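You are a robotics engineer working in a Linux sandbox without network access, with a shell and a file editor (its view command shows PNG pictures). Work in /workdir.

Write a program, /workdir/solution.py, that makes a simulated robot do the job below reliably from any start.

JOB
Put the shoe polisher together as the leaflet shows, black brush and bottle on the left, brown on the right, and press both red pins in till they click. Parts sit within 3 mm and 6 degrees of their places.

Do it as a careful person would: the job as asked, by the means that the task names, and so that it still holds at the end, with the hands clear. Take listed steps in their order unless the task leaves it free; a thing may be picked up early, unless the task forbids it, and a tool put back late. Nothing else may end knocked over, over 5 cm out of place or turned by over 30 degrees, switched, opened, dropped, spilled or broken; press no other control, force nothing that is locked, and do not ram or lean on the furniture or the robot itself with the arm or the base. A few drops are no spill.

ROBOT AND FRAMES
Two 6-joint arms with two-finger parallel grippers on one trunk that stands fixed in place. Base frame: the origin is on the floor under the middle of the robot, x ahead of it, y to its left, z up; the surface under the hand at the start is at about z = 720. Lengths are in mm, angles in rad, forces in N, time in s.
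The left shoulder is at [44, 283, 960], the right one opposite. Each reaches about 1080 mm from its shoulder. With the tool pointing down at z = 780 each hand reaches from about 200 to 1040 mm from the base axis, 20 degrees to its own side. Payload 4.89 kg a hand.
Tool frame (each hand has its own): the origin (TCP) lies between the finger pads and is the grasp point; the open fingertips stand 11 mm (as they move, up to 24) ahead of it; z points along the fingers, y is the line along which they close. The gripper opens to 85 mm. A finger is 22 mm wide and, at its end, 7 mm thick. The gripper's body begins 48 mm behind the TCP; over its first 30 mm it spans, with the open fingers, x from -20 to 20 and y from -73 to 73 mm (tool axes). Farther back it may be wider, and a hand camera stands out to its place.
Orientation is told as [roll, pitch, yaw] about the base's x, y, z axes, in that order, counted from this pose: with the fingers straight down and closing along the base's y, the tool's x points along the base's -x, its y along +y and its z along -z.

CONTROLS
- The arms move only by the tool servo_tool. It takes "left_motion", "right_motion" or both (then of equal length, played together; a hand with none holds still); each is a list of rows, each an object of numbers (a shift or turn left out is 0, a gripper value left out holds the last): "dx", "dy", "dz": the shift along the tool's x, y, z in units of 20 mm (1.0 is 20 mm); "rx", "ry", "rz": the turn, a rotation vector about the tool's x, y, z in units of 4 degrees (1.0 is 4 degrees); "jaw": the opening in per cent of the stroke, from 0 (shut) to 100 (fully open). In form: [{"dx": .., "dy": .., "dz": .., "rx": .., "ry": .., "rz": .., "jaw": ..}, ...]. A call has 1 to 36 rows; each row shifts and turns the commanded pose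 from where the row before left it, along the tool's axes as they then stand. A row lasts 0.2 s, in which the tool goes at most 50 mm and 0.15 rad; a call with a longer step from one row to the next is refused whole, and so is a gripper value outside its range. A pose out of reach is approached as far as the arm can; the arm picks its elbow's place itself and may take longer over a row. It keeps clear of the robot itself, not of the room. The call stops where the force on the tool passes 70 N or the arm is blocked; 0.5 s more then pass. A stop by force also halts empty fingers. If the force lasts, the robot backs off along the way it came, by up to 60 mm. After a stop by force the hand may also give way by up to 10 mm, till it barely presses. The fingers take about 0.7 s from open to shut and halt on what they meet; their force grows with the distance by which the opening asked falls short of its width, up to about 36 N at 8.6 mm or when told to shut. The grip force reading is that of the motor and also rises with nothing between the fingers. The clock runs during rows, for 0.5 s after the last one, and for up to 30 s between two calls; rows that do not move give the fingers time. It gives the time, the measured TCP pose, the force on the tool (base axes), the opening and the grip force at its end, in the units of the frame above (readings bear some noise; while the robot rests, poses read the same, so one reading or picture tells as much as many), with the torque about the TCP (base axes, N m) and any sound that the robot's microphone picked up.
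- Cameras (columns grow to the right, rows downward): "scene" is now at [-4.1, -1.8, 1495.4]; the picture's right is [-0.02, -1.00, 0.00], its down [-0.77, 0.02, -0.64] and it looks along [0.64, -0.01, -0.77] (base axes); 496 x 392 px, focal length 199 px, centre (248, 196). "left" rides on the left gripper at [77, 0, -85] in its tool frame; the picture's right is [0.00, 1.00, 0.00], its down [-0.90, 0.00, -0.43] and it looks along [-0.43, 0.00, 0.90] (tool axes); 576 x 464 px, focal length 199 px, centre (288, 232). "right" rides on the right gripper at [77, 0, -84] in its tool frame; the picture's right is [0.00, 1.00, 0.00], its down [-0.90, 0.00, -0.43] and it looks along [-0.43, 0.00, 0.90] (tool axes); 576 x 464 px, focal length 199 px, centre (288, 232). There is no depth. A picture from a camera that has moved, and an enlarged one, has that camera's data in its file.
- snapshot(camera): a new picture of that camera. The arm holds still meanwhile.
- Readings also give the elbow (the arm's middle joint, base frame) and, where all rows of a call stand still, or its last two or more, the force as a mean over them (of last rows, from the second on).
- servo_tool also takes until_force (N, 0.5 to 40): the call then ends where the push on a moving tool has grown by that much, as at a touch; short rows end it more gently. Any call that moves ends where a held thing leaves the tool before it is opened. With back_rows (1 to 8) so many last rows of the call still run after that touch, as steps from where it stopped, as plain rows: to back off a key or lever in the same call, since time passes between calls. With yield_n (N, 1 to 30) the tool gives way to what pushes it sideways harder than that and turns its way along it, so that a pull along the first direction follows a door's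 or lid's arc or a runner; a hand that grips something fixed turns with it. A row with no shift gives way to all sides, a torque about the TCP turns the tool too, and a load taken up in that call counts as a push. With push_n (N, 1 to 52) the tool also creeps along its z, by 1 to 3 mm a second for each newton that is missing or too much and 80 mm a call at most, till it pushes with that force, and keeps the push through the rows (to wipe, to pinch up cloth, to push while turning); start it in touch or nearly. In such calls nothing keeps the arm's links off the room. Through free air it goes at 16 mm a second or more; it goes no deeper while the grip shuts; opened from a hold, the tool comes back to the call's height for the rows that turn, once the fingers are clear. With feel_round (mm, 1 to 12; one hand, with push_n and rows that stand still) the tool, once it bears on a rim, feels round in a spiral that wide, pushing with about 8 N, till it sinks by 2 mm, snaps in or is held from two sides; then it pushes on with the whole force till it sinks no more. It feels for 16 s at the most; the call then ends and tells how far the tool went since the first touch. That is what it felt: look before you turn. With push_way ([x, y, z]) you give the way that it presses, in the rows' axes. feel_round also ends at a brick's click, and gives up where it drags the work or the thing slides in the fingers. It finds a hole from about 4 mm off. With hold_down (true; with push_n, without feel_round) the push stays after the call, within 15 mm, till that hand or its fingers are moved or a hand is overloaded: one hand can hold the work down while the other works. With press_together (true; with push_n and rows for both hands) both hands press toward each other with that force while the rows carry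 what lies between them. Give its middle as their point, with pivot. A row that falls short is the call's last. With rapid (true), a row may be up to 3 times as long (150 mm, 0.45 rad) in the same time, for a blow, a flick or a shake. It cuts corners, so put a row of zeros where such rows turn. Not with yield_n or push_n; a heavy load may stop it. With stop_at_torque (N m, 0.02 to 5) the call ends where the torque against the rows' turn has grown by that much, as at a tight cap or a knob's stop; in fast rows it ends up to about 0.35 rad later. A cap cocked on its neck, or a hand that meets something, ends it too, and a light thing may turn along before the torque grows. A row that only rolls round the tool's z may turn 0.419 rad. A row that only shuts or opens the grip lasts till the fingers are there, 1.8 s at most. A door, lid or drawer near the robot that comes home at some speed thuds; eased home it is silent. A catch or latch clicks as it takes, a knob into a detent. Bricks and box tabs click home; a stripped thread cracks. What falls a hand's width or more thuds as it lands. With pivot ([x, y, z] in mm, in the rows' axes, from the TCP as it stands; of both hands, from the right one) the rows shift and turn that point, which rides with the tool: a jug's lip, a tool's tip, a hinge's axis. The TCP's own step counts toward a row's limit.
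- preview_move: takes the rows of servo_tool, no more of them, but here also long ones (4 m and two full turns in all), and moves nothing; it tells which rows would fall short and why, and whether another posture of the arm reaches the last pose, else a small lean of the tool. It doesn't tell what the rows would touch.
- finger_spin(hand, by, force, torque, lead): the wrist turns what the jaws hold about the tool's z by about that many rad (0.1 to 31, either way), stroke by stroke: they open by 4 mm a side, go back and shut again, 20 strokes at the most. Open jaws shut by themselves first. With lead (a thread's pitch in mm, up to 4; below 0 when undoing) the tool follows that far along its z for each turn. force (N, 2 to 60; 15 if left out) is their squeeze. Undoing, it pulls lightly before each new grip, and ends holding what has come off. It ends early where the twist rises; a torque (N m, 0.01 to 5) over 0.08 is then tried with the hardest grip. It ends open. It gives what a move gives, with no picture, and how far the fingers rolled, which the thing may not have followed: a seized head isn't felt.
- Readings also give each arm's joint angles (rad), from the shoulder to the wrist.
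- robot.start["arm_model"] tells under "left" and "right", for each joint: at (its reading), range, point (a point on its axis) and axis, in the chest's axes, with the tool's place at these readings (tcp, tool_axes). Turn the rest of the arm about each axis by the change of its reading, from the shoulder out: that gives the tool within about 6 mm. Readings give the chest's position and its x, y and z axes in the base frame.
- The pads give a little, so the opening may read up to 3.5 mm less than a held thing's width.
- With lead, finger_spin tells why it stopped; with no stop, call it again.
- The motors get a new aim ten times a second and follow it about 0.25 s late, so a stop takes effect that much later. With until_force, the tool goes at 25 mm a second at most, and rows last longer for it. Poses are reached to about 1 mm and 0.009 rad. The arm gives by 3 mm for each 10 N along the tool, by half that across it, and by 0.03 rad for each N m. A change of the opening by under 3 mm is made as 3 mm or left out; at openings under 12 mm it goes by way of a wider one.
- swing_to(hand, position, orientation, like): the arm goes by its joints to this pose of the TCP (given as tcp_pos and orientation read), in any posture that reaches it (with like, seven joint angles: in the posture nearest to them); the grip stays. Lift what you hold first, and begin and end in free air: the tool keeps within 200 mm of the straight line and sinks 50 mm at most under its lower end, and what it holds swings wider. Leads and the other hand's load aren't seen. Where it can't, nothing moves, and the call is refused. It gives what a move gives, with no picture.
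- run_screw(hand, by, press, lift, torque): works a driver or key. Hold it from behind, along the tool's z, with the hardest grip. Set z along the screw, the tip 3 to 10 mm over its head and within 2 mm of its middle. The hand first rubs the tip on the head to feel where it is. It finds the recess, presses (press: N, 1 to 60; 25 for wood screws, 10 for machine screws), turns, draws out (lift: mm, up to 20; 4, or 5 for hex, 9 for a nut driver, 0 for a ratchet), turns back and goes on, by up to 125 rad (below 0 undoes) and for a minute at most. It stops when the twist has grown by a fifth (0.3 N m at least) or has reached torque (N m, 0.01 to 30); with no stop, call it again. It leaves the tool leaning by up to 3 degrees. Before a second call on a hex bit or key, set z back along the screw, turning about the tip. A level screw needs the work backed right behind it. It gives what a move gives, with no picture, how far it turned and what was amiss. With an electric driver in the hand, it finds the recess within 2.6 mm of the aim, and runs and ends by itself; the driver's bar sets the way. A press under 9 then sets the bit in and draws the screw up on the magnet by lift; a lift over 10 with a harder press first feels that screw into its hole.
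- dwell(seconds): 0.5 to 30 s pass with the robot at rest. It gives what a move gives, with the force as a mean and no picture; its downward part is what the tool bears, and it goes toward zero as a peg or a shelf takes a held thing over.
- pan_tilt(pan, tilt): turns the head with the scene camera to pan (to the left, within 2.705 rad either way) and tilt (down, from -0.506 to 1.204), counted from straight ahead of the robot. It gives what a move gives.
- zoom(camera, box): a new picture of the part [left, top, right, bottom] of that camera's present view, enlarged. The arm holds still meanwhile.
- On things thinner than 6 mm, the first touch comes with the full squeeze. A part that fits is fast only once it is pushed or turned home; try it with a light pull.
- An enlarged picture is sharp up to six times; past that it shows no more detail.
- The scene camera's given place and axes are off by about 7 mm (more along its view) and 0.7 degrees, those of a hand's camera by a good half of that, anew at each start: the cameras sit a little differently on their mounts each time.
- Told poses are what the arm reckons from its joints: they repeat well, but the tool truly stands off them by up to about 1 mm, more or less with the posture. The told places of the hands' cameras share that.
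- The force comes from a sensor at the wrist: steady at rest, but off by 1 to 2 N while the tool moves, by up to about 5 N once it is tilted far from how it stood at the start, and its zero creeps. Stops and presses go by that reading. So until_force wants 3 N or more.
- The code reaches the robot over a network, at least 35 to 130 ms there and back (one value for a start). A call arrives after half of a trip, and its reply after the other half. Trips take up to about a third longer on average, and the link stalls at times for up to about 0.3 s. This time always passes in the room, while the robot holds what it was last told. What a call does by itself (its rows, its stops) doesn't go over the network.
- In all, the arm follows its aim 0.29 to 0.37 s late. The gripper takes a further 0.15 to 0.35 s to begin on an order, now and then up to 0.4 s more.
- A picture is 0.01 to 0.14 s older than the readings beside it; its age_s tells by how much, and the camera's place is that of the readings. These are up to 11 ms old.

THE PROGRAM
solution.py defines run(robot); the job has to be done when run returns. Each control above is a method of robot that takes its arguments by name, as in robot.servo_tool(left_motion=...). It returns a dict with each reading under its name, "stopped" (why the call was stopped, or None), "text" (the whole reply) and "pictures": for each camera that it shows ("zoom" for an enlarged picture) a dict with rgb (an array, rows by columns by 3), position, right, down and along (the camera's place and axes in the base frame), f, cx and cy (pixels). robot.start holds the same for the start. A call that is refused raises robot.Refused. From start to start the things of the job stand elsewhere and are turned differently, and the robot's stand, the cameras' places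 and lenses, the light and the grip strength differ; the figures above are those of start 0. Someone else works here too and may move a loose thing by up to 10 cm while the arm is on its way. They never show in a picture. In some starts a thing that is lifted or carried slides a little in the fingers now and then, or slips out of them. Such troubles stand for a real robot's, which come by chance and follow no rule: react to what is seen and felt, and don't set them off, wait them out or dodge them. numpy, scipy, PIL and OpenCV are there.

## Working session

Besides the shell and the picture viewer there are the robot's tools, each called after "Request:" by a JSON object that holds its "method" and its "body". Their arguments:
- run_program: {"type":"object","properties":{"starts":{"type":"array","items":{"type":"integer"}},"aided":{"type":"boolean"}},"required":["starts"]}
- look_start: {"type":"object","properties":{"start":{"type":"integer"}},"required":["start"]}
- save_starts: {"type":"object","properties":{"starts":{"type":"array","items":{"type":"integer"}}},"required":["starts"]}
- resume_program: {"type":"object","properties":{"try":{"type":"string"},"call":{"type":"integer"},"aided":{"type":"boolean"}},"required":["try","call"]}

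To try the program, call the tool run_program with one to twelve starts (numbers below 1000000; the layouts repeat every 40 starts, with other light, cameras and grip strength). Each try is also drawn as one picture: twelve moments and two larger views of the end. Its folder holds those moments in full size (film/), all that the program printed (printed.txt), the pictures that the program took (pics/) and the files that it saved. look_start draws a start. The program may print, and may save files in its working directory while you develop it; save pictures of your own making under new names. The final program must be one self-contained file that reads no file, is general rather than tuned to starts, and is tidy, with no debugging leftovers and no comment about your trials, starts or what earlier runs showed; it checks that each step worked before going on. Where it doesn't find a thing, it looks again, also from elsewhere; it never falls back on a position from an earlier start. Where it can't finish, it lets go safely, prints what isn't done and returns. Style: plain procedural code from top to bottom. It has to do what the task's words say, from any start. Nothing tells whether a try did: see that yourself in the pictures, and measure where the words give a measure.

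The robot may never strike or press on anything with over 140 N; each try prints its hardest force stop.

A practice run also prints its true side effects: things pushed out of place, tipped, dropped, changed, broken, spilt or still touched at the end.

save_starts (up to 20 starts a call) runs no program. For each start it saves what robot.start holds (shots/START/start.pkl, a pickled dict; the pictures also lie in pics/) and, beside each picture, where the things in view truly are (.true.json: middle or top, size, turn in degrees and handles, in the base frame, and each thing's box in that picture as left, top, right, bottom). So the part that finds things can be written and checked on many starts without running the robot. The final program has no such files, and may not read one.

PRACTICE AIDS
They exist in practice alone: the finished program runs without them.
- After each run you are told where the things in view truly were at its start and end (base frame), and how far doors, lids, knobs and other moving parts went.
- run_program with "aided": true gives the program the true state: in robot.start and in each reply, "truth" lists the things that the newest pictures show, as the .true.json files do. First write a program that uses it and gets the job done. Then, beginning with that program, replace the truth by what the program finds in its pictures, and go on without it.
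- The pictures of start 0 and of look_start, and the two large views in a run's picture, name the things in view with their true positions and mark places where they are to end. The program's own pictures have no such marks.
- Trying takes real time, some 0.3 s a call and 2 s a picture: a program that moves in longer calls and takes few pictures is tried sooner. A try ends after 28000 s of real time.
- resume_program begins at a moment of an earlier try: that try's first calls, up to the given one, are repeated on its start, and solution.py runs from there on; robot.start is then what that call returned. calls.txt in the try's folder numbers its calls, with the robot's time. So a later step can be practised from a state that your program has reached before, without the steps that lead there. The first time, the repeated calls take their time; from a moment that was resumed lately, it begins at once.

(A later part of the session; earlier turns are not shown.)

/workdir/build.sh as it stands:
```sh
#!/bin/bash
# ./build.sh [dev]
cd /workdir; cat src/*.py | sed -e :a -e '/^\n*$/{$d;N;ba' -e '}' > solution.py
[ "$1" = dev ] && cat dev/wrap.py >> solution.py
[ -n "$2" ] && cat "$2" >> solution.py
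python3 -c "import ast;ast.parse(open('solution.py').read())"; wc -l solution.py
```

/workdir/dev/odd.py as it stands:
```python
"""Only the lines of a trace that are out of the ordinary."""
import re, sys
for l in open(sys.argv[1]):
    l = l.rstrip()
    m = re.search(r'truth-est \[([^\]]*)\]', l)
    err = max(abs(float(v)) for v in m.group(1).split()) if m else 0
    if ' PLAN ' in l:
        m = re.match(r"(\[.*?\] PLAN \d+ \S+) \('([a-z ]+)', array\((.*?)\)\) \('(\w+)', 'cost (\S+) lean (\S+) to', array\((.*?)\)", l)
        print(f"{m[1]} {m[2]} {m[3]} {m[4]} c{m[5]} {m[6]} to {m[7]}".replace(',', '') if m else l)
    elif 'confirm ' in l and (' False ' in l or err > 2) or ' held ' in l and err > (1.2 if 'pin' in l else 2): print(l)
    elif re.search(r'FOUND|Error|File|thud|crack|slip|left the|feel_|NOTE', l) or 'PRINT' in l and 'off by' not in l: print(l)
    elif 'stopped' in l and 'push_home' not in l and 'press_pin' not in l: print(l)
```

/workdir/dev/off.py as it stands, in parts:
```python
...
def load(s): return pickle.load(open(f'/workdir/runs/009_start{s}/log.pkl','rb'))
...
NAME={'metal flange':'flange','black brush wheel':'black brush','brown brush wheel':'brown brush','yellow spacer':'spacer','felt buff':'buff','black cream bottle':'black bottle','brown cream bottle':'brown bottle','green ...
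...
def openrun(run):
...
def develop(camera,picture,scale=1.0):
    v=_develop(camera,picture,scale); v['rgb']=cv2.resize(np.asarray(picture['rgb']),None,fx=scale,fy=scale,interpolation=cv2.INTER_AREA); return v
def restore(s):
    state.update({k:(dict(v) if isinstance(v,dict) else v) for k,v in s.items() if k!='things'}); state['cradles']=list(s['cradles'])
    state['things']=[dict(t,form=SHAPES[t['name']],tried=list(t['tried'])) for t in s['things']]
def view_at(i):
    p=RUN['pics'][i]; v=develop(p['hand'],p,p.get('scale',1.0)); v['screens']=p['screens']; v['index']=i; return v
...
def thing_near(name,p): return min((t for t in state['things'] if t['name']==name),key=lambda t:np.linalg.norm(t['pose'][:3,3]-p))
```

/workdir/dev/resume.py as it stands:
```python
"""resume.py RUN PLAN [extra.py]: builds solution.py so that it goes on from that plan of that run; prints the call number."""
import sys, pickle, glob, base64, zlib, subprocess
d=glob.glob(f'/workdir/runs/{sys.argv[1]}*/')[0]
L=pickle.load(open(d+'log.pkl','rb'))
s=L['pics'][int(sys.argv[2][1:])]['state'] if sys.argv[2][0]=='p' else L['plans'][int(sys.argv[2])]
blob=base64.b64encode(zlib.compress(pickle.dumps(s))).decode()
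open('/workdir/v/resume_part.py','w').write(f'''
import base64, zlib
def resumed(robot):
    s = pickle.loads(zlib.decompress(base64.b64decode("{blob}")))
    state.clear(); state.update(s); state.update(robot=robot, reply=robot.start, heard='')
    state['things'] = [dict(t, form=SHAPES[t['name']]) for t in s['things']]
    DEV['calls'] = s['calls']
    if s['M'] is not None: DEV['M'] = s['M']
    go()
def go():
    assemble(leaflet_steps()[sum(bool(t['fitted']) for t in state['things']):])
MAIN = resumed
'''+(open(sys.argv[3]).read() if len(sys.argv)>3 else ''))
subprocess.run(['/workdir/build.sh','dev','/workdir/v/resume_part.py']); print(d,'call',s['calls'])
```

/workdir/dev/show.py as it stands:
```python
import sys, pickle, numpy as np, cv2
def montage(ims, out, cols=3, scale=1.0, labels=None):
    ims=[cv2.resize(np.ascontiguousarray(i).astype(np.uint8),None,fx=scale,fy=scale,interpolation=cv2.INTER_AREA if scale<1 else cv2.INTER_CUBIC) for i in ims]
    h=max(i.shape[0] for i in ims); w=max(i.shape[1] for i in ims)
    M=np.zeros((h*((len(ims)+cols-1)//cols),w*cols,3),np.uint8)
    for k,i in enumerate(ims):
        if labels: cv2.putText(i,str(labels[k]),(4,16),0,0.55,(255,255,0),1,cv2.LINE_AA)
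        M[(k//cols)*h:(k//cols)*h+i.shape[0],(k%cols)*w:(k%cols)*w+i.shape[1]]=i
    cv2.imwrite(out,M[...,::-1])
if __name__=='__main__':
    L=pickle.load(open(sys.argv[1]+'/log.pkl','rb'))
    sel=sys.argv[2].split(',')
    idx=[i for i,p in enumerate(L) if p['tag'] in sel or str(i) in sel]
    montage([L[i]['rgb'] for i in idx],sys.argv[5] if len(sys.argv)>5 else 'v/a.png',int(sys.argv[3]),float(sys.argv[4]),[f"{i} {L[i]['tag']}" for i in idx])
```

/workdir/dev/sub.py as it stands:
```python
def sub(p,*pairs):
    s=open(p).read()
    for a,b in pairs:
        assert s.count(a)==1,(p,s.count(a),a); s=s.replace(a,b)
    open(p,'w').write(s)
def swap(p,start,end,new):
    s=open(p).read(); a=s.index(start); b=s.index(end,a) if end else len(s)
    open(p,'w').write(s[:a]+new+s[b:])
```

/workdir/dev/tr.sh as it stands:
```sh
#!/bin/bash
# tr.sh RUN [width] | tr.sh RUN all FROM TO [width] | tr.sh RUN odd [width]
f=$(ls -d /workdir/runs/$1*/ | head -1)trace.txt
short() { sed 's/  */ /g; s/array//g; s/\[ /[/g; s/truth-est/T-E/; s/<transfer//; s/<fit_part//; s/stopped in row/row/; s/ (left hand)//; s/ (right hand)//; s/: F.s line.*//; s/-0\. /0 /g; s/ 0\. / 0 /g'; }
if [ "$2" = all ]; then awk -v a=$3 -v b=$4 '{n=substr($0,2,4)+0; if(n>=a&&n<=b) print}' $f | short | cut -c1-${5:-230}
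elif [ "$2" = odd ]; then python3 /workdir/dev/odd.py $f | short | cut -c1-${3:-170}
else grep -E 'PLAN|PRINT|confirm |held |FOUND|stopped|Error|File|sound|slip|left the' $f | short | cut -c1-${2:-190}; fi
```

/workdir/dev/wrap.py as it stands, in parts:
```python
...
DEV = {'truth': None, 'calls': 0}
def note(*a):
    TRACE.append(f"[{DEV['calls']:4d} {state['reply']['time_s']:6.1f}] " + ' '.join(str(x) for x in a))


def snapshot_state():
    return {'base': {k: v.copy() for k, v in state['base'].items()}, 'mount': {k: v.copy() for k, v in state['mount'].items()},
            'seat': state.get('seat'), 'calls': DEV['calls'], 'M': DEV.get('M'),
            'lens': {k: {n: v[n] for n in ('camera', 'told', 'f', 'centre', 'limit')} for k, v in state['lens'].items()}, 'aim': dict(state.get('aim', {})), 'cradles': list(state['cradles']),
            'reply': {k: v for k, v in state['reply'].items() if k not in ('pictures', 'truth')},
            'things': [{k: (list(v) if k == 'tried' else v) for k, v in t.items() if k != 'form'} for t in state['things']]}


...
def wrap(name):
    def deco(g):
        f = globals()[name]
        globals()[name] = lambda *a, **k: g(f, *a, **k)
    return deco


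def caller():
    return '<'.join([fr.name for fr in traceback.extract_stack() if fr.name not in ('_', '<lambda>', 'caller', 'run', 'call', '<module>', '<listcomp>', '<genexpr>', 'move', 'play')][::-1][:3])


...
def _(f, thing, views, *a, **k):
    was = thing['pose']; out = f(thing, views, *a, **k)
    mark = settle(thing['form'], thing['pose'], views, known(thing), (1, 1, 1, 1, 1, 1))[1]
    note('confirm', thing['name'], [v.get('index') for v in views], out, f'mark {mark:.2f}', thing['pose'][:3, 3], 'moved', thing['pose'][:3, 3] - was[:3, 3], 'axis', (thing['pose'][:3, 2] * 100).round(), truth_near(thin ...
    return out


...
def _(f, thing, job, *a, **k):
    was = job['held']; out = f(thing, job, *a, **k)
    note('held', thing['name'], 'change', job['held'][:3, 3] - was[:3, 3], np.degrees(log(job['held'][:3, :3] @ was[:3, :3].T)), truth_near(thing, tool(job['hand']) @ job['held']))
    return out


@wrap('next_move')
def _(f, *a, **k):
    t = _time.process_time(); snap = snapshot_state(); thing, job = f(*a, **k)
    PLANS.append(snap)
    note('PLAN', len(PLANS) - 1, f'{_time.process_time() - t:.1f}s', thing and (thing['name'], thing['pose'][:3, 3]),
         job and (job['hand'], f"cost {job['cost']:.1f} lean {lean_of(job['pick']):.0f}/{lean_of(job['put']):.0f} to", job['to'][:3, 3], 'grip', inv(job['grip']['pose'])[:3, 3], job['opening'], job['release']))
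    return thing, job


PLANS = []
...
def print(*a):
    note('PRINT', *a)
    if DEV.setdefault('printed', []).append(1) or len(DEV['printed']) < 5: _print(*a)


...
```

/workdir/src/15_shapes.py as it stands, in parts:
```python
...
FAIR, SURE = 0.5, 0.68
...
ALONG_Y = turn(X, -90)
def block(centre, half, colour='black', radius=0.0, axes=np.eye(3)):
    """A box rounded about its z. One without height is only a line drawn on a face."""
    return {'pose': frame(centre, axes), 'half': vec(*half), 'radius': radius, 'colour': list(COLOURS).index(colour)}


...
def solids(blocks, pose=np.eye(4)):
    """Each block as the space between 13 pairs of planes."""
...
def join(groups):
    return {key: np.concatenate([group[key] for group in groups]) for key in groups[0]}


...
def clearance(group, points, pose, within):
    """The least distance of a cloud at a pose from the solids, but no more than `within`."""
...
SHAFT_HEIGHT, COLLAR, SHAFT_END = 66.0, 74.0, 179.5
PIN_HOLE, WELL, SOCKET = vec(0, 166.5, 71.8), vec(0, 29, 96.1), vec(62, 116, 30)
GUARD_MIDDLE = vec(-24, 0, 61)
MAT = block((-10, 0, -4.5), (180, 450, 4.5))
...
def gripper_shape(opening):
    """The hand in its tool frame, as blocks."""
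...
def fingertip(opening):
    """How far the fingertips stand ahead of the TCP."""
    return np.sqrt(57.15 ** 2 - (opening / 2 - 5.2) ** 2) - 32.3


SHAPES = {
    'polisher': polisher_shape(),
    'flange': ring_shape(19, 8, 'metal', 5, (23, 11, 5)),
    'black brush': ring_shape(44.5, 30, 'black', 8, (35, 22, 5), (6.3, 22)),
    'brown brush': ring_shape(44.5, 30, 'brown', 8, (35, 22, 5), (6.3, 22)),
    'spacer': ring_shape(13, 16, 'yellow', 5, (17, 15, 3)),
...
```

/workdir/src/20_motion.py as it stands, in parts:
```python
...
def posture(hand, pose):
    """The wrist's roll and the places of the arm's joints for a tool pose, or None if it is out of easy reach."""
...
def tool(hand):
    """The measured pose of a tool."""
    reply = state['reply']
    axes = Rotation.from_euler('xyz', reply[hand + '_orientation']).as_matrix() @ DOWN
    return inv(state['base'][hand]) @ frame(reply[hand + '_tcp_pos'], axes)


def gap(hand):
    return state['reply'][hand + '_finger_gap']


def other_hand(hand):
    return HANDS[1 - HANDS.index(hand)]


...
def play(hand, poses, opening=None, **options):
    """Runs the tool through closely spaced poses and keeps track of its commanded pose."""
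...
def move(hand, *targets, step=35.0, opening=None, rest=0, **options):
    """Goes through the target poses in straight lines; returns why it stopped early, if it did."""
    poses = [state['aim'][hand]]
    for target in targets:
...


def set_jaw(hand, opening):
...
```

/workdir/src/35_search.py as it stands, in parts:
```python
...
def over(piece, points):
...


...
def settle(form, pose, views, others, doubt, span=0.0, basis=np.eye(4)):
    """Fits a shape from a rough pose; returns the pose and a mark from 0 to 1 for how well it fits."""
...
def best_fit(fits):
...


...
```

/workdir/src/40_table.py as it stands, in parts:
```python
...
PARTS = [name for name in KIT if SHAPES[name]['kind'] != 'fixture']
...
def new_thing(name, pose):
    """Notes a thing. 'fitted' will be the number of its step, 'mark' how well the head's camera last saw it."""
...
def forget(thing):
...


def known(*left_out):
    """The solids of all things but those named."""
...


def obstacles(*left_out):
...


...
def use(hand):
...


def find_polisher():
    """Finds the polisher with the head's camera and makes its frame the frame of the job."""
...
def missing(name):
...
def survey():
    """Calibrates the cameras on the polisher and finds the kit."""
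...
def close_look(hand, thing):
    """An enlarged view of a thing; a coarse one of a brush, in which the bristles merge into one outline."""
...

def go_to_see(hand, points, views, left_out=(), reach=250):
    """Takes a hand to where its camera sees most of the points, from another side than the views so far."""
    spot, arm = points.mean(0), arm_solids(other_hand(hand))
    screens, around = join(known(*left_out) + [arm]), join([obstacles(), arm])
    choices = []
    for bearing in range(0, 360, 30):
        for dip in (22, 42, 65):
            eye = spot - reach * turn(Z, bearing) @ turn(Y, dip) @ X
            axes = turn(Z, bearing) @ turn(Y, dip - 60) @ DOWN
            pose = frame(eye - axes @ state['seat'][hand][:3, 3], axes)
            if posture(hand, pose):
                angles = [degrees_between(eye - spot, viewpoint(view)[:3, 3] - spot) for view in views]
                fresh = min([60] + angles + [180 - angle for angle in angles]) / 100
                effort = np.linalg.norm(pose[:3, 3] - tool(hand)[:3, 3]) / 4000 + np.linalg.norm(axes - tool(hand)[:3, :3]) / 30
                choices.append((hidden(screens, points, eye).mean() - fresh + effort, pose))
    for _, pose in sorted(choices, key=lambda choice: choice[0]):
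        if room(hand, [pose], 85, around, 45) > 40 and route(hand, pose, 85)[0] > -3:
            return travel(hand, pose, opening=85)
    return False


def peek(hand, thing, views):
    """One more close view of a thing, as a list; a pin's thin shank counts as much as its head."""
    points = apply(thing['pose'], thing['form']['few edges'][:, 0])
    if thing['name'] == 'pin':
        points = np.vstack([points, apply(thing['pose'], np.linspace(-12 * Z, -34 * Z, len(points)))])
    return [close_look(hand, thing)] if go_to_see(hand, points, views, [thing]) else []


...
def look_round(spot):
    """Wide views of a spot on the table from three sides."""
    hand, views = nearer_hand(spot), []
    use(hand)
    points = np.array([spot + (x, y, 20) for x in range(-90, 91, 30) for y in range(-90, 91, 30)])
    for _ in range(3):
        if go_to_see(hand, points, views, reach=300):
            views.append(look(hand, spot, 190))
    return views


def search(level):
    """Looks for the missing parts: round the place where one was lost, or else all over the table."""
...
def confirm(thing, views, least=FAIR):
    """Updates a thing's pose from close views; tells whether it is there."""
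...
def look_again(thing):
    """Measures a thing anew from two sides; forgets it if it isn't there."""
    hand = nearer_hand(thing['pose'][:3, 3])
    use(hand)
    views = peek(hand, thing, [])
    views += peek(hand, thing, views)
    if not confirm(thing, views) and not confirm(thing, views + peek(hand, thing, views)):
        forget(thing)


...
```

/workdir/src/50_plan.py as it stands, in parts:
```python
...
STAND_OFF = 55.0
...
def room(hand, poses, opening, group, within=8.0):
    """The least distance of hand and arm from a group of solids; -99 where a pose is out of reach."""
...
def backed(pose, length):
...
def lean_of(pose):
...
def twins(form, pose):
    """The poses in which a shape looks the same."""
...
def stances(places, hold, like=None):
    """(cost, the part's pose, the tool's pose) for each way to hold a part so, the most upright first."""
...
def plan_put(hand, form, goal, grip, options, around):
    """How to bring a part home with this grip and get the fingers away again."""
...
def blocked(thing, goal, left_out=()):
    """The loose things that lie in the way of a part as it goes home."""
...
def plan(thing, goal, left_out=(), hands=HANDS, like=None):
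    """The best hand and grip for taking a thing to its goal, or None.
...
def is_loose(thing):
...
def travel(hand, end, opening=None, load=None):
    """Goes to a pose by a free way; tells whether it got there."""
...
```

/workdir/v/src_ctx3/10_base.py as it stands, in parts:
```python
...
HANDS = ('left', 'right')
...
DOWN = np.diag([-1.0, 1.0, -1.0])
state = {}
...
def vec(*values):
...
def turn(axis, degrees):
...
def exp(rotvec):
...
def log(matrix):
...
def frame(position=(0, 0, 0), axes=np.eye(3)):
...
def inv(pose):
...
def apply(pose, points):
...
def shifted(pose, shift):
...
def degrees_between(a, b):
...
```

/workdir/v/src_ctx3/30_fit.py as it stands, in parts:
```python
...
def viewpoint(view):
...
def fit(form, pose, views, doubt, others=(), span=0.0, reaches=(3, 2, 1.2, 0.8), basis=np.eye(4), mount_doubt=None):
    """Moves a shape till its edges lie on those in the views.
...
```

```bash
cd /workdir && export OMP_NUM_THREADS=1; cat > src/60_job.py <<'EOF'
# ---------------------------------------------------------------- handling one part

def goal_at(pose, way, depth, push=10.0, lead=8.0, **facts):
    """A place for a part: it goes there along `way`, the last `depth` mm of it inside or onto its seat."""
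    return {'pose': pose, 'way': way, 'depth': depth, 'travel': depth + lead, 'push': push, 'final': pose, **facts}


def misplacement(thing, goal, pose, point=(0, 0, 0)):
    """How far a point of a part falls short of where a pose would have it, how far aside it is, and the turn."""
    miss = apply(pose, point) - apply(thing['pose'], point)
    short = miss @ goal['way']
    angle = degrees_between(thing['pose'][:3, 2], pose[:3, 2])
    if thing['name'] == 'guard':
        angle = np.degrees(np.linalg.norm(log(thing['pose'][:3, :3].T @ pose[:3, :3])))
    return short, np.linalg.norm(miss - short * goal['way']), angle


def side_view(hand, thing, pose, opening):
    """Goes to a place beside and behind a tool pose and looks at a thing from there."""
    around = obstacles()
    places = [shifted(backed(pose, back), pose[:3, 1] * aside + Z * rise)
              for back, rise in ((45, 0), (25, 45), (70, -15)) for aside in (65, -65, 40, -40)]
    for place in sorted(places, key=lambda place: -room(hand, [place], round(gap(hand)), around, 20))[:2]:
        if posture(hand, place) and travel(hand, place, opening):
            return [close_look(hand, thing)]
    return peek(hand, thing, [])


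def approach(thing, job):
    """Goes over a thing and measures it from close by. Returns the plan as it then is, or None."""
    hand = job['hand']
    use(hand)
    views = side_view(hand, thing, backed(job['pick'], STAND_OFF), job['opening'])
    for _ in range(3):
        above = backed(job['pick'], STAND_OFF)
        if not travel(hand, above, job['opening']):
            thing['tried'].append((hand, job['pick']))
            return None
        views = views[-1:] + [close_look(hand, thing)]
        if not confirm(thing, views, max(FAIR - 0.08 * state['misses'], 0.3)):
            state['misses'] += 1
            forget(thing)
            return None
        job = plan(thing, job['goal'], hands=[hand], like=above)
        if not job:
            return None
        change = inv(above) @ backed(job['pick'], STAND_OFF)
        if np.linalg.norm(change[:3, 3]) < 25 and np.linalg.norm(log(change[:3, :3])) < 0.3:
            return job
    return None


def take(thing, job):
    """Grips a thing and lifts it; notes in the plan how it sits in the hand, and tells whether it does."""
    hand, pick, grip = job['hand'], job['pick'], job['grip']
    thing['tried'].append((hand, pick))
    move(hand, backed(pick, 35), opening=job['opening'], rest=3 * (abs(gap(hand) - job['opening']) > 3))
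    stopped = move(hand, backed(pick, 8), step=6, until_force=6) or move(hand, pick, step=2.5, until_force=6)
    if np.linalg.norm(tool(hand)[:3, 3] - pick[:3, 3]) < 3 or not stopped:
        set_jaw(hand, 0)
        if abs(gap(hand) - grip['width'] + 0.5) < 3.2 + 2 * (grip['entry'] is not grip['pose']):
            shift = (inv(tool(hand)) @ job['from'] - inv(grip['entry']))[:3, 3]
            job['held'] = shifted(inv(grip['pose']), shift * (1, 0, 1))
            snagged = move(hand, shifted(state['aim'][hand], 30 * job['lift']), step=5, until_force=20)
            if not snagged and holding(job):
                thing['tried'].pop()
                state['misses'] = 0
                return True
            if gap(hand) > 2:
                move(hand, pick, step=4, until_force=6)
        if gap(hand) > 2:
            set_jaw(hand, max(job['opening'], round(gap(hand)) + 6))
    move(hand, backed(state['aim'][hand], STAND_OFF))
    return False


def holding(job):
    return abs(gap(job['hand']) - job['grip']['width'] + 0.5) < 3.2


def anchor(view):
    """Takes out of a view the little by which its arm stands off its readings, as the polisher shows it."""
    offset = fit(SHAPES['polisher'], np.eye(4), [view], (0.7, 0.7, 0.7, 0, 0, 0), known()[1:], reaches=(1.5, 1, 0.7))[0]
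    base = state['base'][view['camera']]
    view['told'] = base @ inv(offset) @ inv(base) @ view['told']


def measure_held(thing, job, witness=False):
    """Finds how the part now sits in the fingers, in which it may have slid; as witness the other hand looks too."""
    hand, form = job['hand'], thing['form']
    now = tool(hand)
    start = thing['pose'] = now @ job['held']
    views = peek(other_hand(hand), thing, [apply(now, state['seat'][hand][:3, 3])]) if witness else []
    views.append(close_look(hand, thing))
    for view in views:
        anchor(view)
    others, pads = known(thing), inv(job['held']) @ frame(Z * (fingertip(job['grip']['width']) - 6))
    firm, slack = (0.7, 1.2, 0.7, 2, 3, 2), (2.5, 1.2, 2.5, 2.5, 6, 2.5)
    pose, mark = settle(form, start, views, others, slack if len(views) > 1 else firm, 0, pads)
    sag = now[:3, 1] * now[2, 1] - Z
    starts = [(shifted(start, length * sag), 0) for length in (4, 8)] + [(start, 9)]
    if mark < SURE:
        starts += [(start @ pads @ frame(axes=turn(Y, angle)) @ inv(pads), 5) for angle in (-36, -24, -12, 12, 24, 36)]
    pose, mark = best_fit([(pose, mark + 0.05)] + [settle(form, slid, views, others, slack, span, pads) for slid, span in starts])
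    if mark > 0.4:
        thing['pose'], job['held'] = pose, inv(now) @ pose


def tool_for(thing, job):
    """The tool pose that sets the held part at its goal."""
    place = job['to']
    if thing['name'] != 'guard':
        rest = place[:3, :3].T @ job['put'][:3, :3] @ job['held'][:3, :3]
        place = place @ frame(axes=exp(Z * np.arctan2(rest[1, 0] - rest[0, 1], rest[0, 0] + rest[1, 1])))
    return place @ inv(job['held'])


def can_put(thing, job):
    """Plans the put anew if the part has slid in the fingers; tells whether it can still go home."""
    hand, goal, form = job['hand'], job['goal'], thing['form']
    change = inv(job['put']) @ tool_for(thing, job)
    if np.linalg.norm(change[:3, 3]) < 4 and np.linalg.norm(log(change[:3, :3])) < 0.1:
        return True
    options = stances(twins(form, goal['pose']), inv(job['held']), job['put'])
    put = plan_put(hand, form, goal, job['grip'], options, obstacles(thing))
    job.update(put or {})
    ready = shifted(tool_for(thing, job), -goal['way'] * goal['travel'])
    return bool(put) or room(hand, [ready], job['grip']['width'], obstacles(thing)) > 0


def push_home(hand, home, goal):
    """Pushes along the goal's way, easing any side load; returns how far short of home the tool stopped."""
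    way = goal['way']
    for firmness in (1, 1, 1.5, 2):
        start = state['aim'][hand]
        lengths = [(home[:3, 3] - start[:3, 3]) @ way]
        while lengths[-1] > -3:
            lengths.append(lengths[-1] - (2 if abs(lengths[-1] - goal['depth']) < 7 or lengths[-1] < 7 else 5))
        play(hand, [shifted(start, way * (lengths[0] - length)) for length in lengths[1:]],
             until_force=firmness * goal['push'])
        short = (home[:3, 3] - tool(hand)[:3, 3]) @ way
        if not 1.5 < short < goal['depth'] - 6 or gap(hand) < 2:
            break
        force = vec(*state['reply'][hand + '_contact_force'])
        move(hand, shifted(state['aim'][hand], 0.25 * (force - way * (way @ force))))
    return short


def line_up(thing, job, witness):
    """Carries the held part to just before its goal, till it is seen to be in line; tells whether it still can go in."""
    hand, goal = job['hand'], job['goal']
    for again in range(4):
        if not holding(job) or not can_put(thing, job):
            return False
        ready = shifted(tool_for(thing, job), -goal['way'] * goal['travel'])
        miss = inv(ready) @ tool(hand)
        if again and np.linalg.norm(miss[:3, 3]) < 3 and np.linalg.norm(log(miss[:3, :3])) < 0.06:
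            return not move(hand, ready, rest=1) and holding(job)
        travel(hand, ready, load=(thing, job['held']))
        if holding(job):
            measure_held(thing, job, witness)
    return False


def bring_home(thing, job):
    """Carries the held part to its goal and pushes it in; tells whether it went in."""
    hand, goal, form = job['hand'], job['goal'], thing['form']
    way, rim = goal['way'], goal['depth'] - 6
    state['heard'] = ''
    measure_held(thing, job)
    for attempt in range(4):
        witness = goal['depth'] > 0 and (attempt > 0 or form['kind'] == 'pin')
        if not line_up(thing, job, witness):
            return False
        home = tool_for(thing, job)
        job['short'] = push_home(hand, home, goal)
        if goal['depth'] and job['short'] > rim and holding(job):
            here = state['aim'][hand]
            play(hand, [here] * 2, push_n=goal['push'], feel_round=2.5 if form['kind'] == 'pin' else 4 + attempt,
                 push_way=[float(v) for v in way @ here[:3, :3]])
            job['short'] = push_home(hand, home, goal)
        thing['pose'] = tool(hand) @ job['held']
        if not holding(job):
            return False
        if not goal['depth'] or form['kind'] == 'ring' and job['short'] < rim - 4:
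            return True
        if form['kind'] != 'ring' and job['short'] < rim:
            measure_held(thing, job, witness)
            foot = form['hull'][form['hull'][:, 2] < form['hull'][:, 2].min() + 0.5].mean(0)
            short, aside, _ = misplacement(thing, goal, goal['pose'], foot)
            if short < rim + 1 and aside < 4:
                return True
        move(hand, shifted(state['aim'][hand], -way * (goal['travel'] - job['short'])), step=8)
    return False


def let_go(hand, opening):
    if gap(hand) > 2:
        set_jaw(hand, max(opening, round(gap(hand)) + 4))
    move(hand, backed(state['aim'][hand], 20), step=7)
    move(hand, backed(state['aim'][hand], STAND_OFF - 20), rest=2)


def lay_down(thing, job):
    """Puts a part that won't go in back where it was taken."""
    hand = job['hand']
    use(hand)
    back = tool_for(thing, dict(job, to=job['from'], put=job['pick']))
    if room(hand, [shifted(back, 40 * job['lift']), back], job['grip']['width'], obstacles(thing)) < -1:
        back = job['pick']
    travel(hand, shifted(back, 40 * job['lift']), load=(thing, job['held']))
    if gap(hand) > 2:
        move(hand, back, step=3, until_force=5)
    thing['pose'] = tool(hand) @ job['held']
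    thing['tried'].append((hand, job['pick']))
    let_go(hand, job['opening'])


def transfer(thing, job):
    """Takes a thing to the goal of a plan. Returns the plan if it was left there, or else None."""
    job = approach(thing, job)
    if not job:
        return None
    if take(thing, job):
        hand = job['hand']
        job['kept'] = bring_home(thing, job)
        if job['kept'] or gap(hand) < 2:
            thing['pose'] = tool(hand) @ job['held']
            let_go(hand, job['release'])
            use(hand)
            short, aside, _ = misplacement(thing, job['goal'], job['goal']['pose'])
            if job['kept'] or aside < 10 and short < job['goal']['travel']:
                return job
            print(f"The {thing['name']} slipped out of the fingers.")
            forget(thing)
            return None
        lay_down(thing, job)
    look_again(thing)
    return None


def seen_at_rest(hand, thing):
    """Measures a part that a hand has just left; tells whether it is there."""
    views = [close_look(hand, thing)]
    views += peek(hand, thing, eyes_of(views))
    return confirm(thing, views, 0.35) or confirm(thing, views + peek(hand, thing, eyes_of(views)), 0.35)


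def fingertips_at(hand, thing, point, contact, choices, opening):
    """Of the given tool axes the pose with the most room that has a spot of the fingertips on a point."""
    around = obstacles(thing)
    poses = [frame(point - axes @ (contact(axes) + Z * fingertip(opening)), axes) for axes in choices]
    return max(poses, key=lambda pose: room(hand, [pose, backed(pose, 45)], opening, around, 3))


def push_ring(hand, thing, goal, force):
    """Pushes a ring along the shaft with the fingers astride it; tells whether it then is home."""
    way = goal['way']
    face = goal['pose'][:3, 3] - way * thing['form']['thickness'] / 2 - 3 * Z
    choices = [turn(X, 12 * way[1]) @ turn(Z, yaw * way[1]) @ DOWN for yaw in (90, -90)]
    home = fingertips_at(hand, thing, face, lambda axes: 11 * X * np.sign(way @ axes[:, 0]), choices, 16)
    start = shifted(home, -way * (max(misplacement(thing, goal, goal['pose'])[0], 0) + 10))
    if not travel(hand, shifted(start, 55 * Z), opening=16) or move(hand, start, step=5, until_force=6):
        move(hand, shifted(start, 55 * Z))
        return False
    move(hand, shifted(home, 4 * way), step=2.5, until_force=force)
    short = (home[:3, 3] - tool(hand)[:3, 3]) @ way
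    thing['pose'] = shifted(goal['pose'], -way * short)
    move(hand, shifted(state['aim'][hand], -6 * way), shifted(state['aim'][hand], 55 * Z - 6 * way), step=15)
    return abs(short) < 2.5


def press_pin(hand, thing, goal, force):
    """Presses a pin that stands in its hole down with the shut fingers; tells whether it has clicked."""
    choices = [turn(Z, goal['side'] * yaw) @ DOWN for yaw in (-90, 90, 0, -45, 45)]
    pose = fingertips_at(hand, thing, apply(goal['final'], 8 * Z), lambda axes: 0 * X, choices, 0)
    if travel(hand, backed(pose, 45), opening=0):
        move(hand, backed(pose, 18))
        move(hand, backed(pose, -14), step=1.5, until_force=force)
        thing['pose'] = shifted(goal['final'], Z * max(tool(hand)[2, 3] - pose[2, 3], 0))
        move(hand, backed(pose, 45), opening=40, rest=2)
    return 'snap' in state['heard'] or 'click' in state['heard']


def secure(thing, job):
    """Checks a part that was left at its goal, helps a ring or a pin home, and tells whether it is home."""
    hand, goal, kind = job['hand'], job['goal'], thing['form']['kind']
    felt = job['kept'] and (press_pin(hand, thing, goal, 35) if kind == 'pin' else kind == 'ring' and job['short'] < 1.5)
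    for force in (10, 20, 30):
        left_at = thing['pose']
        seen = seen_at_rest(hand, thing)
        short, aside, angle = misplacement(thing, goal, goal['final'])
        if kind == 'ring' and (job['kept'] or seen and aside < 4):
            if not seen or aside > 4:
                thing['pose'], short = left_at, 0.0
            if felt and short < 2.2 or push_ring(hand, thing, goal, force):
                return True
        elif not seen:
            if not felt:
                forget(thing)
            return felt
        elif kind == 'pin' and aside < 4 and short > 3:
            felt = press_pin(hand, thing, goal, 32 + force / 4)
        else:
            return np.hypot(short, aside) < 3.6 and angle < 7 or felt and aside < 4
    return False


# ---------------------------------------------------------------- making room

def free_places(thing):
    """Poses in which a thing could lie on the mat clear of everything, the best first."""
    form = thing['form']
    lanes = solids([block((0, 0, 60), (75, 300, 60))])
    group = join(known(thing) + state['cradles'] + [lanes])
    found = []
    for x in range(-170, 160, 15):
        for y in range(-420, 421, 30):
            for yaw in range(0, {'bottle': 1, 'ring': 180}.get(form['kind'], 360), 45):
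                pose = frame((x, y, 0), turn(Z, yaw)) @ form['rests'][0]
                placed = apply(pose, form['hull'])
                if over(MAT, placed[placed[:, 2] < 4] * 1.02).all():
                    space = clearance(group, form['cloud'], pose, 45)
                    if space > 6:
                        found.append((np.linalg.norm(pose[:2, 3] - thing['pose'][:2, 3]) / 40 + x / 15 - space, yaw, pose))
    return sorted(found, key=lambda entry: entry[0])


def own_step(thing, steps):
    return min((step for step in steps if step['name'] == thing['name']),
               key=lambda step: np.linalg.norm(step['pose'][:3, 3] - thing['pose'][:3, 3]))


def plan_later(thing, goal, steps, whole=True):
    """The plan for a thing, or only for its pick, as it will be once the steps before its own are done."""
    now, before = state['things'], [step for step in steps if step['number'] < goal['number']]
    gone = [min((other for other in now if other['name'] == step['name'] and is_loose(other)), default=None,
                key=lambda other: np.linalg.norm(other['pose'][:3, 3] - step['pose'][:3, 3])) for step in before]
    state['things'] = [other for other in now if not any(other is out for out in gone + [thing.get('was')]) and
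                       not (is_loose(other) and other['name'] == 'guard')]
    state['things'] += [{'name': step['name'], 'form': SHAPES[step['name']], 'pose': step['final'], 'fitted': step['number']}
                        for step in before]
    job = plan(thing, goal if whole else None)
    state['things'] = now
    return job


def set_aside(thing, goal, steps):
    """A plan to lay a thing on a free part of the mat, in a way from which it can be taken to its goal later."""
    if not plan(thing, None):
        return None
    tested, best = [], (np.inf, None)
    for _, yaw, pose in free_places(thing):
        if len(tested) > 40 or any(was == yaw and np.linalg.norm(pose - other) < 110 for was, other in tested):
            continue
        tested.append((yaw, pose))
        later = plan_later(dict(thing, pose=pose, tried=[], was=thing), goal, steps)
        job = later and plan(thing, goal_at(pose, -Z, 0, 5, 20))
        if job and job['cost'] + later['cost'] < best[0]:
            best = job['cost'] + later['cost'], job
        if best[0] < 3 + 0.15 * len(tested):
            break
    return best[1]


def awkward(guard, steps):
    """Whether a guard lies against another part, or will be hard to take once the other parts are on."""
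    parts = [solids(other['form']['blocks'], other['pose']) for other in state['things']
             if is_loose(other) and other is not guard]
    if parts and clearance(join(parts), guard['form']['cloud'], guard['pose'], 4) < 3:
        return True
    later = plan_later(guard, own_step(guard, steps), steps, whole=False)
    return not later or later['cost'] > 3.5


def next_move(things, steps):
    """The thing to take next and its plan: one of `things` for the first step, or else something out of the way."""
    goal, jobs = steps[0], []
    for thing in sorted(things, key=lambda thing: np.linalg.norm(thing['pose'][:3, 3] - goal['pose'][:3, 3])):
        job = plan(thing, goal)
        if job and job['cost'] < 3.2:
            return thing, job
        jobs += [(thing, job)] if job else []
        near = blocked(thing, goal)
        near += sorted((other for other in state['things'] if is_loose(other) and other['form']['kind'] != 'ring' and
                        not any(other is listed for listed in [thing] + near) and
                        min(np.linalg.norm(other['pose'][:2, 3] - pose[:2, 3]) for pose in (thing['pose'], goal['pose'])) < 220),
                       key=lambda other: np.linalg.norm(other['pose'][:2, 3] - thing['pose'][:2, 3]))
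        for group in [[other] for other in near] + [near] * (len(near) > 1):
            freed = plan(thing, goal, group)
            if freed and (not job or freed['cost'] < job['cost'] - 1):
                for other in group:
                    aside = set_aside(other, own_step(other, steps), steps)
                    if aside:
                        return other, aside
        if job and job['cost'] < 6:
            return thing, job
        aside = not blocked(thing, goal) and set_aside(thing, goal, steps)
        if aside:
            return thing, aside
    return jobs[0] if jobs else (None, None)


# ---------------------------------------------------------------- the job

def leaflet_steps():
    """The goals of the parts in the leaflet's order."""
    steps, reach = [], COLLAR
    for left, right in (('flange',) * 2, ('black brush', 'brown brush'), ('spacer',) * 2, ('buff',) * 2, ('flange',) * 2):
        thickness = SHAPES[left]['thickness']
        for name, side in ((left, 1), (right, -1)):
            pose = frame((0, side * (reach + thickness / 2), SHAFT_HEIGHT), ALONG_Y)
            steps.append(goal_at(pose, -side * Y, SHAFT_END - reach, name=name, side=side))
        reach += thickness
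    for side in (1, -1):
        seated = frame(PIN_HOLE * (1, side, 1) + 8 * Z)
        steps.append(goal_at(shifted(seated, 10 * Z), -Z, 10, 6, 6, name='pin', side=side, final=seated))
    for name, side in (('black bottle', 1), ('brown bottle', -1)):
        steps.append(goal_at(frame(WELL * (1, side, 1) + 19 * Z), -Z, 18, name=name, side=side))
    for side in (1, -1):
        tongue = SOCKET * (1, side, 1) - 17 * Z
        steps.append(goal_at(frame(tongue + GUARD_MIDDLE), -Z, 17, name='guard', side=side,
                             final=frame(tongue, turn(Y, -1.5)) @ frame(GUARD_MIDDLE)))
    return [dict(step, number=number) for number, step in enumerate(steps, 1)]


def still_to_do(steps):
    """The steps whose part isn't home; a bottle or a guard that has left its place counts as loose again."""
    for thing in state['things']:
        if thing['fitted'] and thing['form']['kind'] in ('bottle', 'guard'):
            step = steps[thing['fitted'] - 1]
            short, aside, angle = misplacement(thing, step, step['final'])
            if np.hypot(short, aside) > 3.6 or angle > 7:
                thing['fitted'] = 0
    return [step for step in steps if not any(thing['fitted'] == step['number'] for thing in state['things'])]


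def carry_out(thing, job):
    """Does a planned move and notes what came of it."""
    job = transfer(thing, job)
    if job and 'number' in job['goal']:
        thing['fitted'] = job['goal']['number']
        if not secure(thing, job):
            thing['fitted'] = 0
        elif thing['form']['kind'] in ('ring', 'pin'):
            thing['pose'] = job['goal']['final']
    elif job and not seen_at_rest(job['hand'], thing):
        forget(thing)
    thing['mark'] = 0.0


def clear_a_guard(steps, wanted):
    """Sets aside one guard for which `wanted` holds and that hasn't been moved yet; tells whether it tried."""
    for guard in state['things']:
        if guard['name'] == 'guard' and is_loose(guard) and 'cleared' not in guard and wanted(guard):
            guard['cleared'], spot = True, guard['pose'][:3, 3] * (1, 1, 0)
            job = set_aside(guard, own_step(guard, steps), steps)
            if job:
                carry_out(guard, job)
                if any(missing(name) for name in PARTS) and not missing('guard'):
                    state['lost at'] = spot
                    search(0)
                return True
    return False


def assemble(steps):
    """Works through the steps in their order, with a limited number of efforts for each."""
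    efforts, searches = np.zeros(len(steps) + 1), 0
    while True:
        keep_watch()
        todo = still_to_do(steps)
        if not todo or efforts[todo[0]['number']] >= 16:
            return
        efforts[todo[0]['number']] += 1
        things = [thing for thing in state['things'] if thing['name'] == todo[0]['name'] and is_loose(thing)]
        if not any(missing(name) for name in PARTS):
            searches = 0
        elif searches < 4 or not things and searches < 8:
            searches += 1
            if searches < 3 or not clear_a_guard(todo, lambda guard: guard['pose'][2, 2] < 0.95):
                search(searches % 4 - 1)
            continue
        if not things:
            return
        if len(todo) == len(steps) and clear_a_guard(todo, lambda guard: awkward(guard, todo)):
            continue
        thing, job = next_move(things, todo)
        if job:
            carry_out(thing, job)
            continue
        efforts[todo[0]['number']] += 4
        spots = [todo[0]['pose'][:2, 3]] + [thing['pose'][:2, 3] for thing in things]
        for other in list(state['things']):
            if is_loose(other) and cdist(spots, other['pose'][None, :2, 3]).min() < 130:
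                look_again(other)


def begin(robot):
    """Starts with the job's frame on the table under the hands, till the polisher is found."""
    start = robot.start
    cameras = HANDS + ('scene',)
    state.clear()
    state.update(robot=robot, reply=start, heard='', misses=0, things=[], cradles=[],
                 base={camera: frame((700, 0, 729)) for camera in cameras},
                 mount={camera: np.eye(4) for camera in cameras},
                 lens={camera: develop(camera, start['pictures'][camera]) for camera in cameras})
    state['aim'] = {hand: tool(hand) for hand in HANDS}
    state['seat'] = {hand: inv(tool(hand)) @ viewpoint(state['lens'][hand]) for hand in HANDS}


def run(robot):
    begin(robot)
    steps = leaflet_steps()
    if find_polisher() and survey():
        assemble(steps)
    else:
        print('The polisher was not found.')
    for step in still_to_do(steps):
        print(f"Not done: the {step['name']} on the {'left' if step['side'] > 0 else 'right'} is not fitted.")
EOF
cat > v/e.py <<'EOF'
exec(open('/workdir/dev/sub.py').read())
sub('src/40_table.py',
('''def go_to_see(hand, points, views, left_out=(), reach=250):
    """Takes a hand to where its camera sees most of the points, from another side than the views so far."""''',
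'''def eyes_of(views):
    return [viewpoint(view)[:3, 3] for view in views]


def go_to_see(hand, points, eyes, left_out=(), reach=250):
    """Takes a hand to where its camera sees most of the points, from another side than the given eyes."""'''),
("[degrees_between(eye - spot, viewpoint(view)[:3, 3] - spot) for view in views]","[degrees_between(eye - spot, other - spot) for other in eyes]"),
("def peek(hand, thing, views):","def peek(hand, thing, eyes):"),
("go_to_see(hand, points, views, [thing])","go_to_see(hand, points, eyes, [thing])"),
("go_to_see(hand, points, views, reach=300)","go_to_see(hand, points, eyes_of(views), reach=300)"),
("    views += peek(hand, thing, views)\n","    views += peek(hand, thing, eyes_of(views))\n"),
("views + peek(hand, thing, views))","views + peek(hand, thing, eyes_of(views)))"))
sub('dev/wrap.py',
("    was = thing['pose']; out = f(thing, views, *a, **k)\n    mark = settle","    was = thing['pose']; out = f(thing, views, *a, **k)\n    mark = 0 if not views else settle"),
("    note('held', thing['name'], 'change'","    note('held', thing['name'], 'W' * bool(a and a[0]), 'change'"),
("""@wrap('next_move')
def _(f, *a, **k):
    t = _time.process_time(); snap = snapshot_state(); thing, job = f(*a, **k)
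    PLANS.append(snap)
    note('PLAN', len(PLANS) - 1, f'{_time.process_time() - t:.1f}s',""","""@wrap('keep_watch')
def _(f):
    PLANS.append(snapshot_state()); was = [(t, t['mark']) for t in state['things']]; f(); DEV['t'] = _time.process_time()
    note('watch', len(PLANS) - 1, ' '.join(f"{t['name'][:2]}{t['mark'] * 100:.0f}" for t in state['things'] if t['mark']))


@wrap('look_again')
def _(f, thing):
    note('NOTE look again', thing['name'], thing['pose'][:3, 3], f"{thing['mark']:.2f}", caller()); f(thing)


for _name in ('forget', 'push_ring', 'lay_down', 'search', 'secure', 'press_pin'):
    @wrap(_name)
    def _(f, *a, _name=_name):
        if _name in ('search', 'lay_down'): note('NOTE', _name, a[0] if _name == 'search' else '')
        out = f(*a)
        if _name in ('forget', 'push_ring') or _name in ('secure', 'press_pin') and not out: note('NOTE', _name, out, [x['name'] for x in a if isinstance(x, dict) and 'form' in x], caller())
        return out


@wrap('next_move')
def _(f, *a, **k):
    thing, job = f(*a, **k)
    if not job: note('NOTE no plan', len(PLANS) - 1, a[1][0]['name'])
    return thing, job


@wrap('carry_out')
def _(f, thing, job):
    t = DEV['t']
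    note('PLAN', len(PLANS) - 1, f'{_time.process_time() - t:.1f}s',"""),
("job['opening'], job['release']))\n    return thing, job\n","job['opening'], job['release'], 'askew' * (job['grip']['entry'] is not job['grip']['pose'])))\n    f(thing, job)\n"),
("'things': [{k:","'misses': state['misses'], 'things': [{k:"),
)
sub('dev/resume.py',("assemble(leaflet_steps()[sum(bool(t['fitted']) for t in state['things']):])","assemble(leaflet_steps()); print('left:', [s['name'] for s in still_to_do(leaflet_steps())])"),
("state.clear(); state.update(s);","state.clear(); state['misses'] = 0; state.update(s);"),
("dict(t, form=SHAPES[t['name']]) for t in s['things']]","dict({{'mark': 0.0}}, **t, form=SHAPES[t['name']]) for t in s['things']]"))
EOF
python3 v/e.py; cat > dev/t_plan.py <<'EOF'
"""Plans the whole job on cached worlds."""
exec(open('/workdir/dev/off.py').read())
import os
for s in sys.argv[1:]:
    if os.path.exists(f'/workdir/dev/world{s}.pkl'):
        W,B=pickle.load(open(f'/workdir/dev/world{s}.pkl','rb')); state.update(base=B,things=[],cradles=[])
        for n,p in W: new_thing(n,p)
    else:
        r,_,k=s.partition(':'); restore(openrun(r)['plans'][int(k or 0)])
    steps=leaflet_steps(); out=[f'{s} x{state["base"]["left"][0,3]:.0f}:']; T=time.time(); t=T
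    def carry_out(thing,job):
        global t
        d=f"{job['hand'][0]}{job['cost']:.1f}"+(f"/{lean_of(job['pick']):.0f}/{lean_of(job['put']):.0f}" if job['cost']>1.5 else '')+'a'*(job['grip']['entry'] is not job['grip']['pose'])+(f"({time.time()-t:.0f}s)" if time.time()-t>7 else ''); t=time.time()
        if 'number' in job['goal']:
            if job['cost']>1.5: out.append(f"{thing['name'][:2]}:{d}")
            thing['fitted']=job['goal']['number']; thing['pose']=job['goal']['final']
        else: out.append(f"[{thing['name']} {thing['pose'][:2,3].round()} aside {d} to {job['to'][:2,3]}]"); thing['pose']=job['to']
    keep_watch=lambda:None; look_again=lambda t:None; search=lambda l:None
    assemble(steps)
    print(*out,'MISSING' if any(missing(n) for n in PARTS) else '','LEFT',[st['name'] for st in still_to_do(steps)][:2],f'{time.time()-T:.0f}s',flush=True)
EOF
(timeout 570 python3 dev/t_plan.py 1 3 4 6 7 8 > v/o1.txt 2>&1 &) ; timeout 570 python3 dev/t_plan.py 14 19 15 16 18 12; sleep 3; cat v/o1.txt
```

```text
14 x800: [guard [-148.   20.] aside l0.8 to [-140.   30.]] pi:l2.8/48/45 [pin [-122. -339.] aside r1.2(10s) to [-170. -330.]] pi:r2.4/45/45 MISSING LEFT ['black bottle', 'brown bottle'] 45s
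19 x798: [black bottle [-129.  206.] aside l-0.1 to [-155.  180.]] pi:l2.6/50/45 pi:r2.3/44/45 [guard [186.  86.] aside l2.2/10/15 to [-140.   90.]] gu:l1.8/55/10  LEFT [] 28s
15 x700: [guard [ -16. -191.] aside r1.2 to [-140. -150.]] [guard [186.  64.] aside l0.6 to [-140.   60.]] pi:l2.5/47/45 pi:r2.5/47/45 MISSING LEFT ['black bottle', 'brown bottle'] 28s
16 x749: [guard [ 26. 278.] aside l0.7 to [-140.  210.]] fl:r2.0/7/31 MISSING LEFT ['flange', 'pin'] 19s
18 x650: pi:l2.5/55/35 [brown bottle [-123. -294.] aside r-0.1 to [-155. -300.]] pi:r2.6/33/55 [guard [138.  32.] aside l1.1 to [-140.  240.]] gu:l1.6/45/20 [guard [ 113. -240.] aside r0.7 to [-140. -240.]] gu:r1.5/45/20  LEFT [] 31s
12 x599: pi:l3.0/39/55 [brown bottle [-127. -243.] aside r-0.1 to [-155. -240.]] pi:r2.7/39/55 [guard [ 182. -212.] aside r0.6 to [-140. -240.]] gu:r1.5/45/20  LEFT ['guard'] 28s
1 x700: pi:l2.7/48/45 [brown bottle [-127. -321.] aside r-0.1 to [-155. -300.]] pi:r2.6/38/55 [guard [-159.  291.] aside l0.6 to [-140.  240.]] gu:l1.6/45/20  LEFT [] 30s
3 x650: [guard [  40. -235.] aside r1.2 to [-140. -180.]] [guard [181.  16.] aside l0.8 to [-140.   30.]] [pin [ -80. -432.] aside r0.9(15s) to [-170. -420.]] pi:l3.2/45/45(10s) MISSING LEFT ['pin', 'black bottle'] 54s
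4 x600: [guard [  39. -241.] aside r1.1 to [-140. -180.]] [guard [ 24. 242.] aside l0.8 to [-140.   90.]] pi:l2.6/49/45 pi:r3.0/50/45 gu:l1.6/45/20 gu:r1.5/45/20  LEFT [] 33s
6 x649: [guard [194. 226.] aside l0.7 to [-140.  150.]] [guard [164. -80.] aside r0.7 to [-140.  -90.]] pi:l2.4/44/45 MISSING LEFT ['pin', 'black bottle'] 26s
7 x749: [guard [  97. -249.] aside r3.0/13/5 to [-140.  -90.]] pi:l2.5/46/45 pi:r2.5/46/45 [guard [154.  78.] aside l0.9 to [-140.  240.]] gu:l1.7/55/10 gu:r1.5/45/20  LEFT [] 28s
```

```bash
cd /workdir && export OMP_NUM_THREADS=1; sleep 20; tail -1 v/o1.txt
cat > v/t.py <<'EOF'
exec(open('/workdir/dev/off.py').read())
np.set_printoptions(precision=1)
openrun('016_start0'); M=RUN['end']['M']
for i,name,w in ((68,'buff',21.8),(98,'pin',14),(44,'black brush',30),(116,'guard',36),(122,'guard',36),(62,'spacer',25)):
    p=RUN['pics'][i]; restore(p['state']); hand=p['hand']; now=tool(hand); thing=thing_near(name,now[:3,3])
    close_look=lambda h,t: view_at(i)
    job={'hand':hand,'held':inv(now)@thing['pose'],'grip':{'width':w}}; t=time.time()
    def err(pose):
        c=apply(pose,-10*Z*(thing['name']=='pin'))
        return min((vec(*t['centre'])-M for t in p['truth'] if NAME.get(t['name'])==thing['name']),key=lambda t:np.linalg.norm(t-c))-c
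    e=err(thing['pose']); measure_held(thing,job); print(name,e,err(thing['pose']),round(time.time()-t,1))
EOF
python3 v/t.py; ./build.sh dev
```

```text
7 x749: [guard [  97. -249.] aside r3.0/13/5 to [-140.  -90.]] pi:l2.5/46/45 pi:r2.5/46/45 [guard [154.  78.] aside l0.9 to [-140.  240.]] gu:l1.7/55/10 gu:r1.5/45/20  LEFT [] 28s
buff [ 0.5 -0.6 -7.8] [ 0.7 -0.3 -0.9] 0.1
pin [1.8 0.9 0.3] [ 0.7  1.4 -0.1] 0.3
black brush [-0.3  0.1  0.6] [-0.6  0.7 -0.2] 0.0
guard [-1.8  0.4  0.2] [-2.6  0.7 -0.1] 0.1
guard [-4.5 -0.6 -0.1] [-3.9  0.4 -0.2] 0.1
spacer [ 1.   0.6 -1.1] [ 0.1  1.4 -0.5] 0.1
2038 solution.py
```

```bash
cd /workdir && export OMP_NUM_THREADS=1; sed -i "s/(attempt > 0 or form\['kind'\] == 'pin')/(attempt > 0 or form['kind'] in ('pin', 'guard'))/" src/60_job.py; sleep 30; tail -1 v/o1.txt; pgrep -af t_plan; ./build.sh dev
```

```text
8 x700: [guard [-102.  377.] aside l1.3(11s) to [-140.  300.]] [guard [-140.  300.] aside l0.6 to [-140.  300.]] [guard [-140.  300.] aside l0.6 to [-140.  300.]] [guard [-140.  300.] aside l0.6 to [-140.  300.]] [guard [-140.  300.] aside l0.6 to [-140.  300.]] [guard [-140.  300.] aside l0.6 to [-140.  300.]] [guard [-140.  300.] aside l0.6 to [-140.  300.]] [guard [-140.  300.] aside l0.6 to [-140.  300.]] [guard [-140.  300.] aside l0.6 to [-140.  300.]] [guard [-140.  300.] aside l0.6 to [-140.  300.]] [guard [-140.  300.] aside l0.6 to [-140.  300.]] [guard [-140.  300.] aside l0.6 to [-140.  300.]] [guard [-140.  300.] aside l0.6 to [-140.  300.]] [guard [-140.  300.] aside l0.6 to [-140.  300.]] [guard [-140.  300.] aside l0.6 to [-140.  300.]] [guard [-140.  300.] aside l0.6 to [-140.  300.]] [guard [-140.  300.] aside l0.6 to [-140.  300.]]  LEFT ['pin', 'pin'] 86s
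2038 solution.py
```

```bash
cd /workdir && export OMP_NUM_THREADS=1; cat > v/e.py <<'EOF'
exec(open('/workdir/dev/sub.py').read())
sub('src/60_job.py',
('''def set_aside(thing, goal, steps):
    """A plan to lay a thing on a free part of the mat, in a way from which it can be taken to its goal later."""
''','''def set_aside(thing, goal, steps, keep_clear=None):
    """A plan to lay a thing on a free part of the mat, in a way from which it can be taken to its goal later.

    It is kept clear of the hand's way in the plan keep_clear.
    """
'''),
("""    for _, yaw, pose in free_places(thing):
""","""    ways = [solids(gripper_shape(keep_clear['opening']), backed(keep_clear[end], length))
            for end in ('pick', 'put') for length in (0, 30, STAND_OFF)] if keep_clear else []
    for _, yaw, pose in free_places(thing, ways):
"""),
("def free_places(thing):","def free_places(thing, ways):"),
("state['cradles'] + [lanes])\n","state['cradles'] + [lanes] + ways)\n    pins = [other['pose'][:2, 3] for other in state['things'] if other['name'] == 'pin' and is_loose(other) and other is not thing]\n"),
("""                    if space > 6:
                        found.append((np.linalg.norm(pose[:2, 3] - thing['pose'][:2, 3]) / 40 + x / 15 - space, yaw, pose))
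""","""                    crowding = sum(max(200 - np.linalg.norm(pin - (x, y)), 0) / 10 for pin in pins)
                    if space > 6:
                        found.append((np.linalg.norm(thing['pose'][:2, 3] - (x, y)) / 40 + x / 15 + crowding - space, yaw, pose))
"""),
("aside = set_aside(other, own_step(other, steps), steps)\n","aside = set_aside(other, own_step(other, steps), steps, freed)\n"))
EOF
python3 v/e.py; timeout 300 python3 dev/t_plan.py 8; ./build.sh dev
```

```text
8 x700: [guard [-102.  377.] aside l1.3(12s) to [-140.   30.]] pi:l2.4/47/45 pi:r2.4/42/45 gu:l1.6/45/20 [guard [ 126. -251.] aside r0.7 to [-140. -240.]] gu:r1.5/45/20  LEFT [] 35s
2045 solution.py
```

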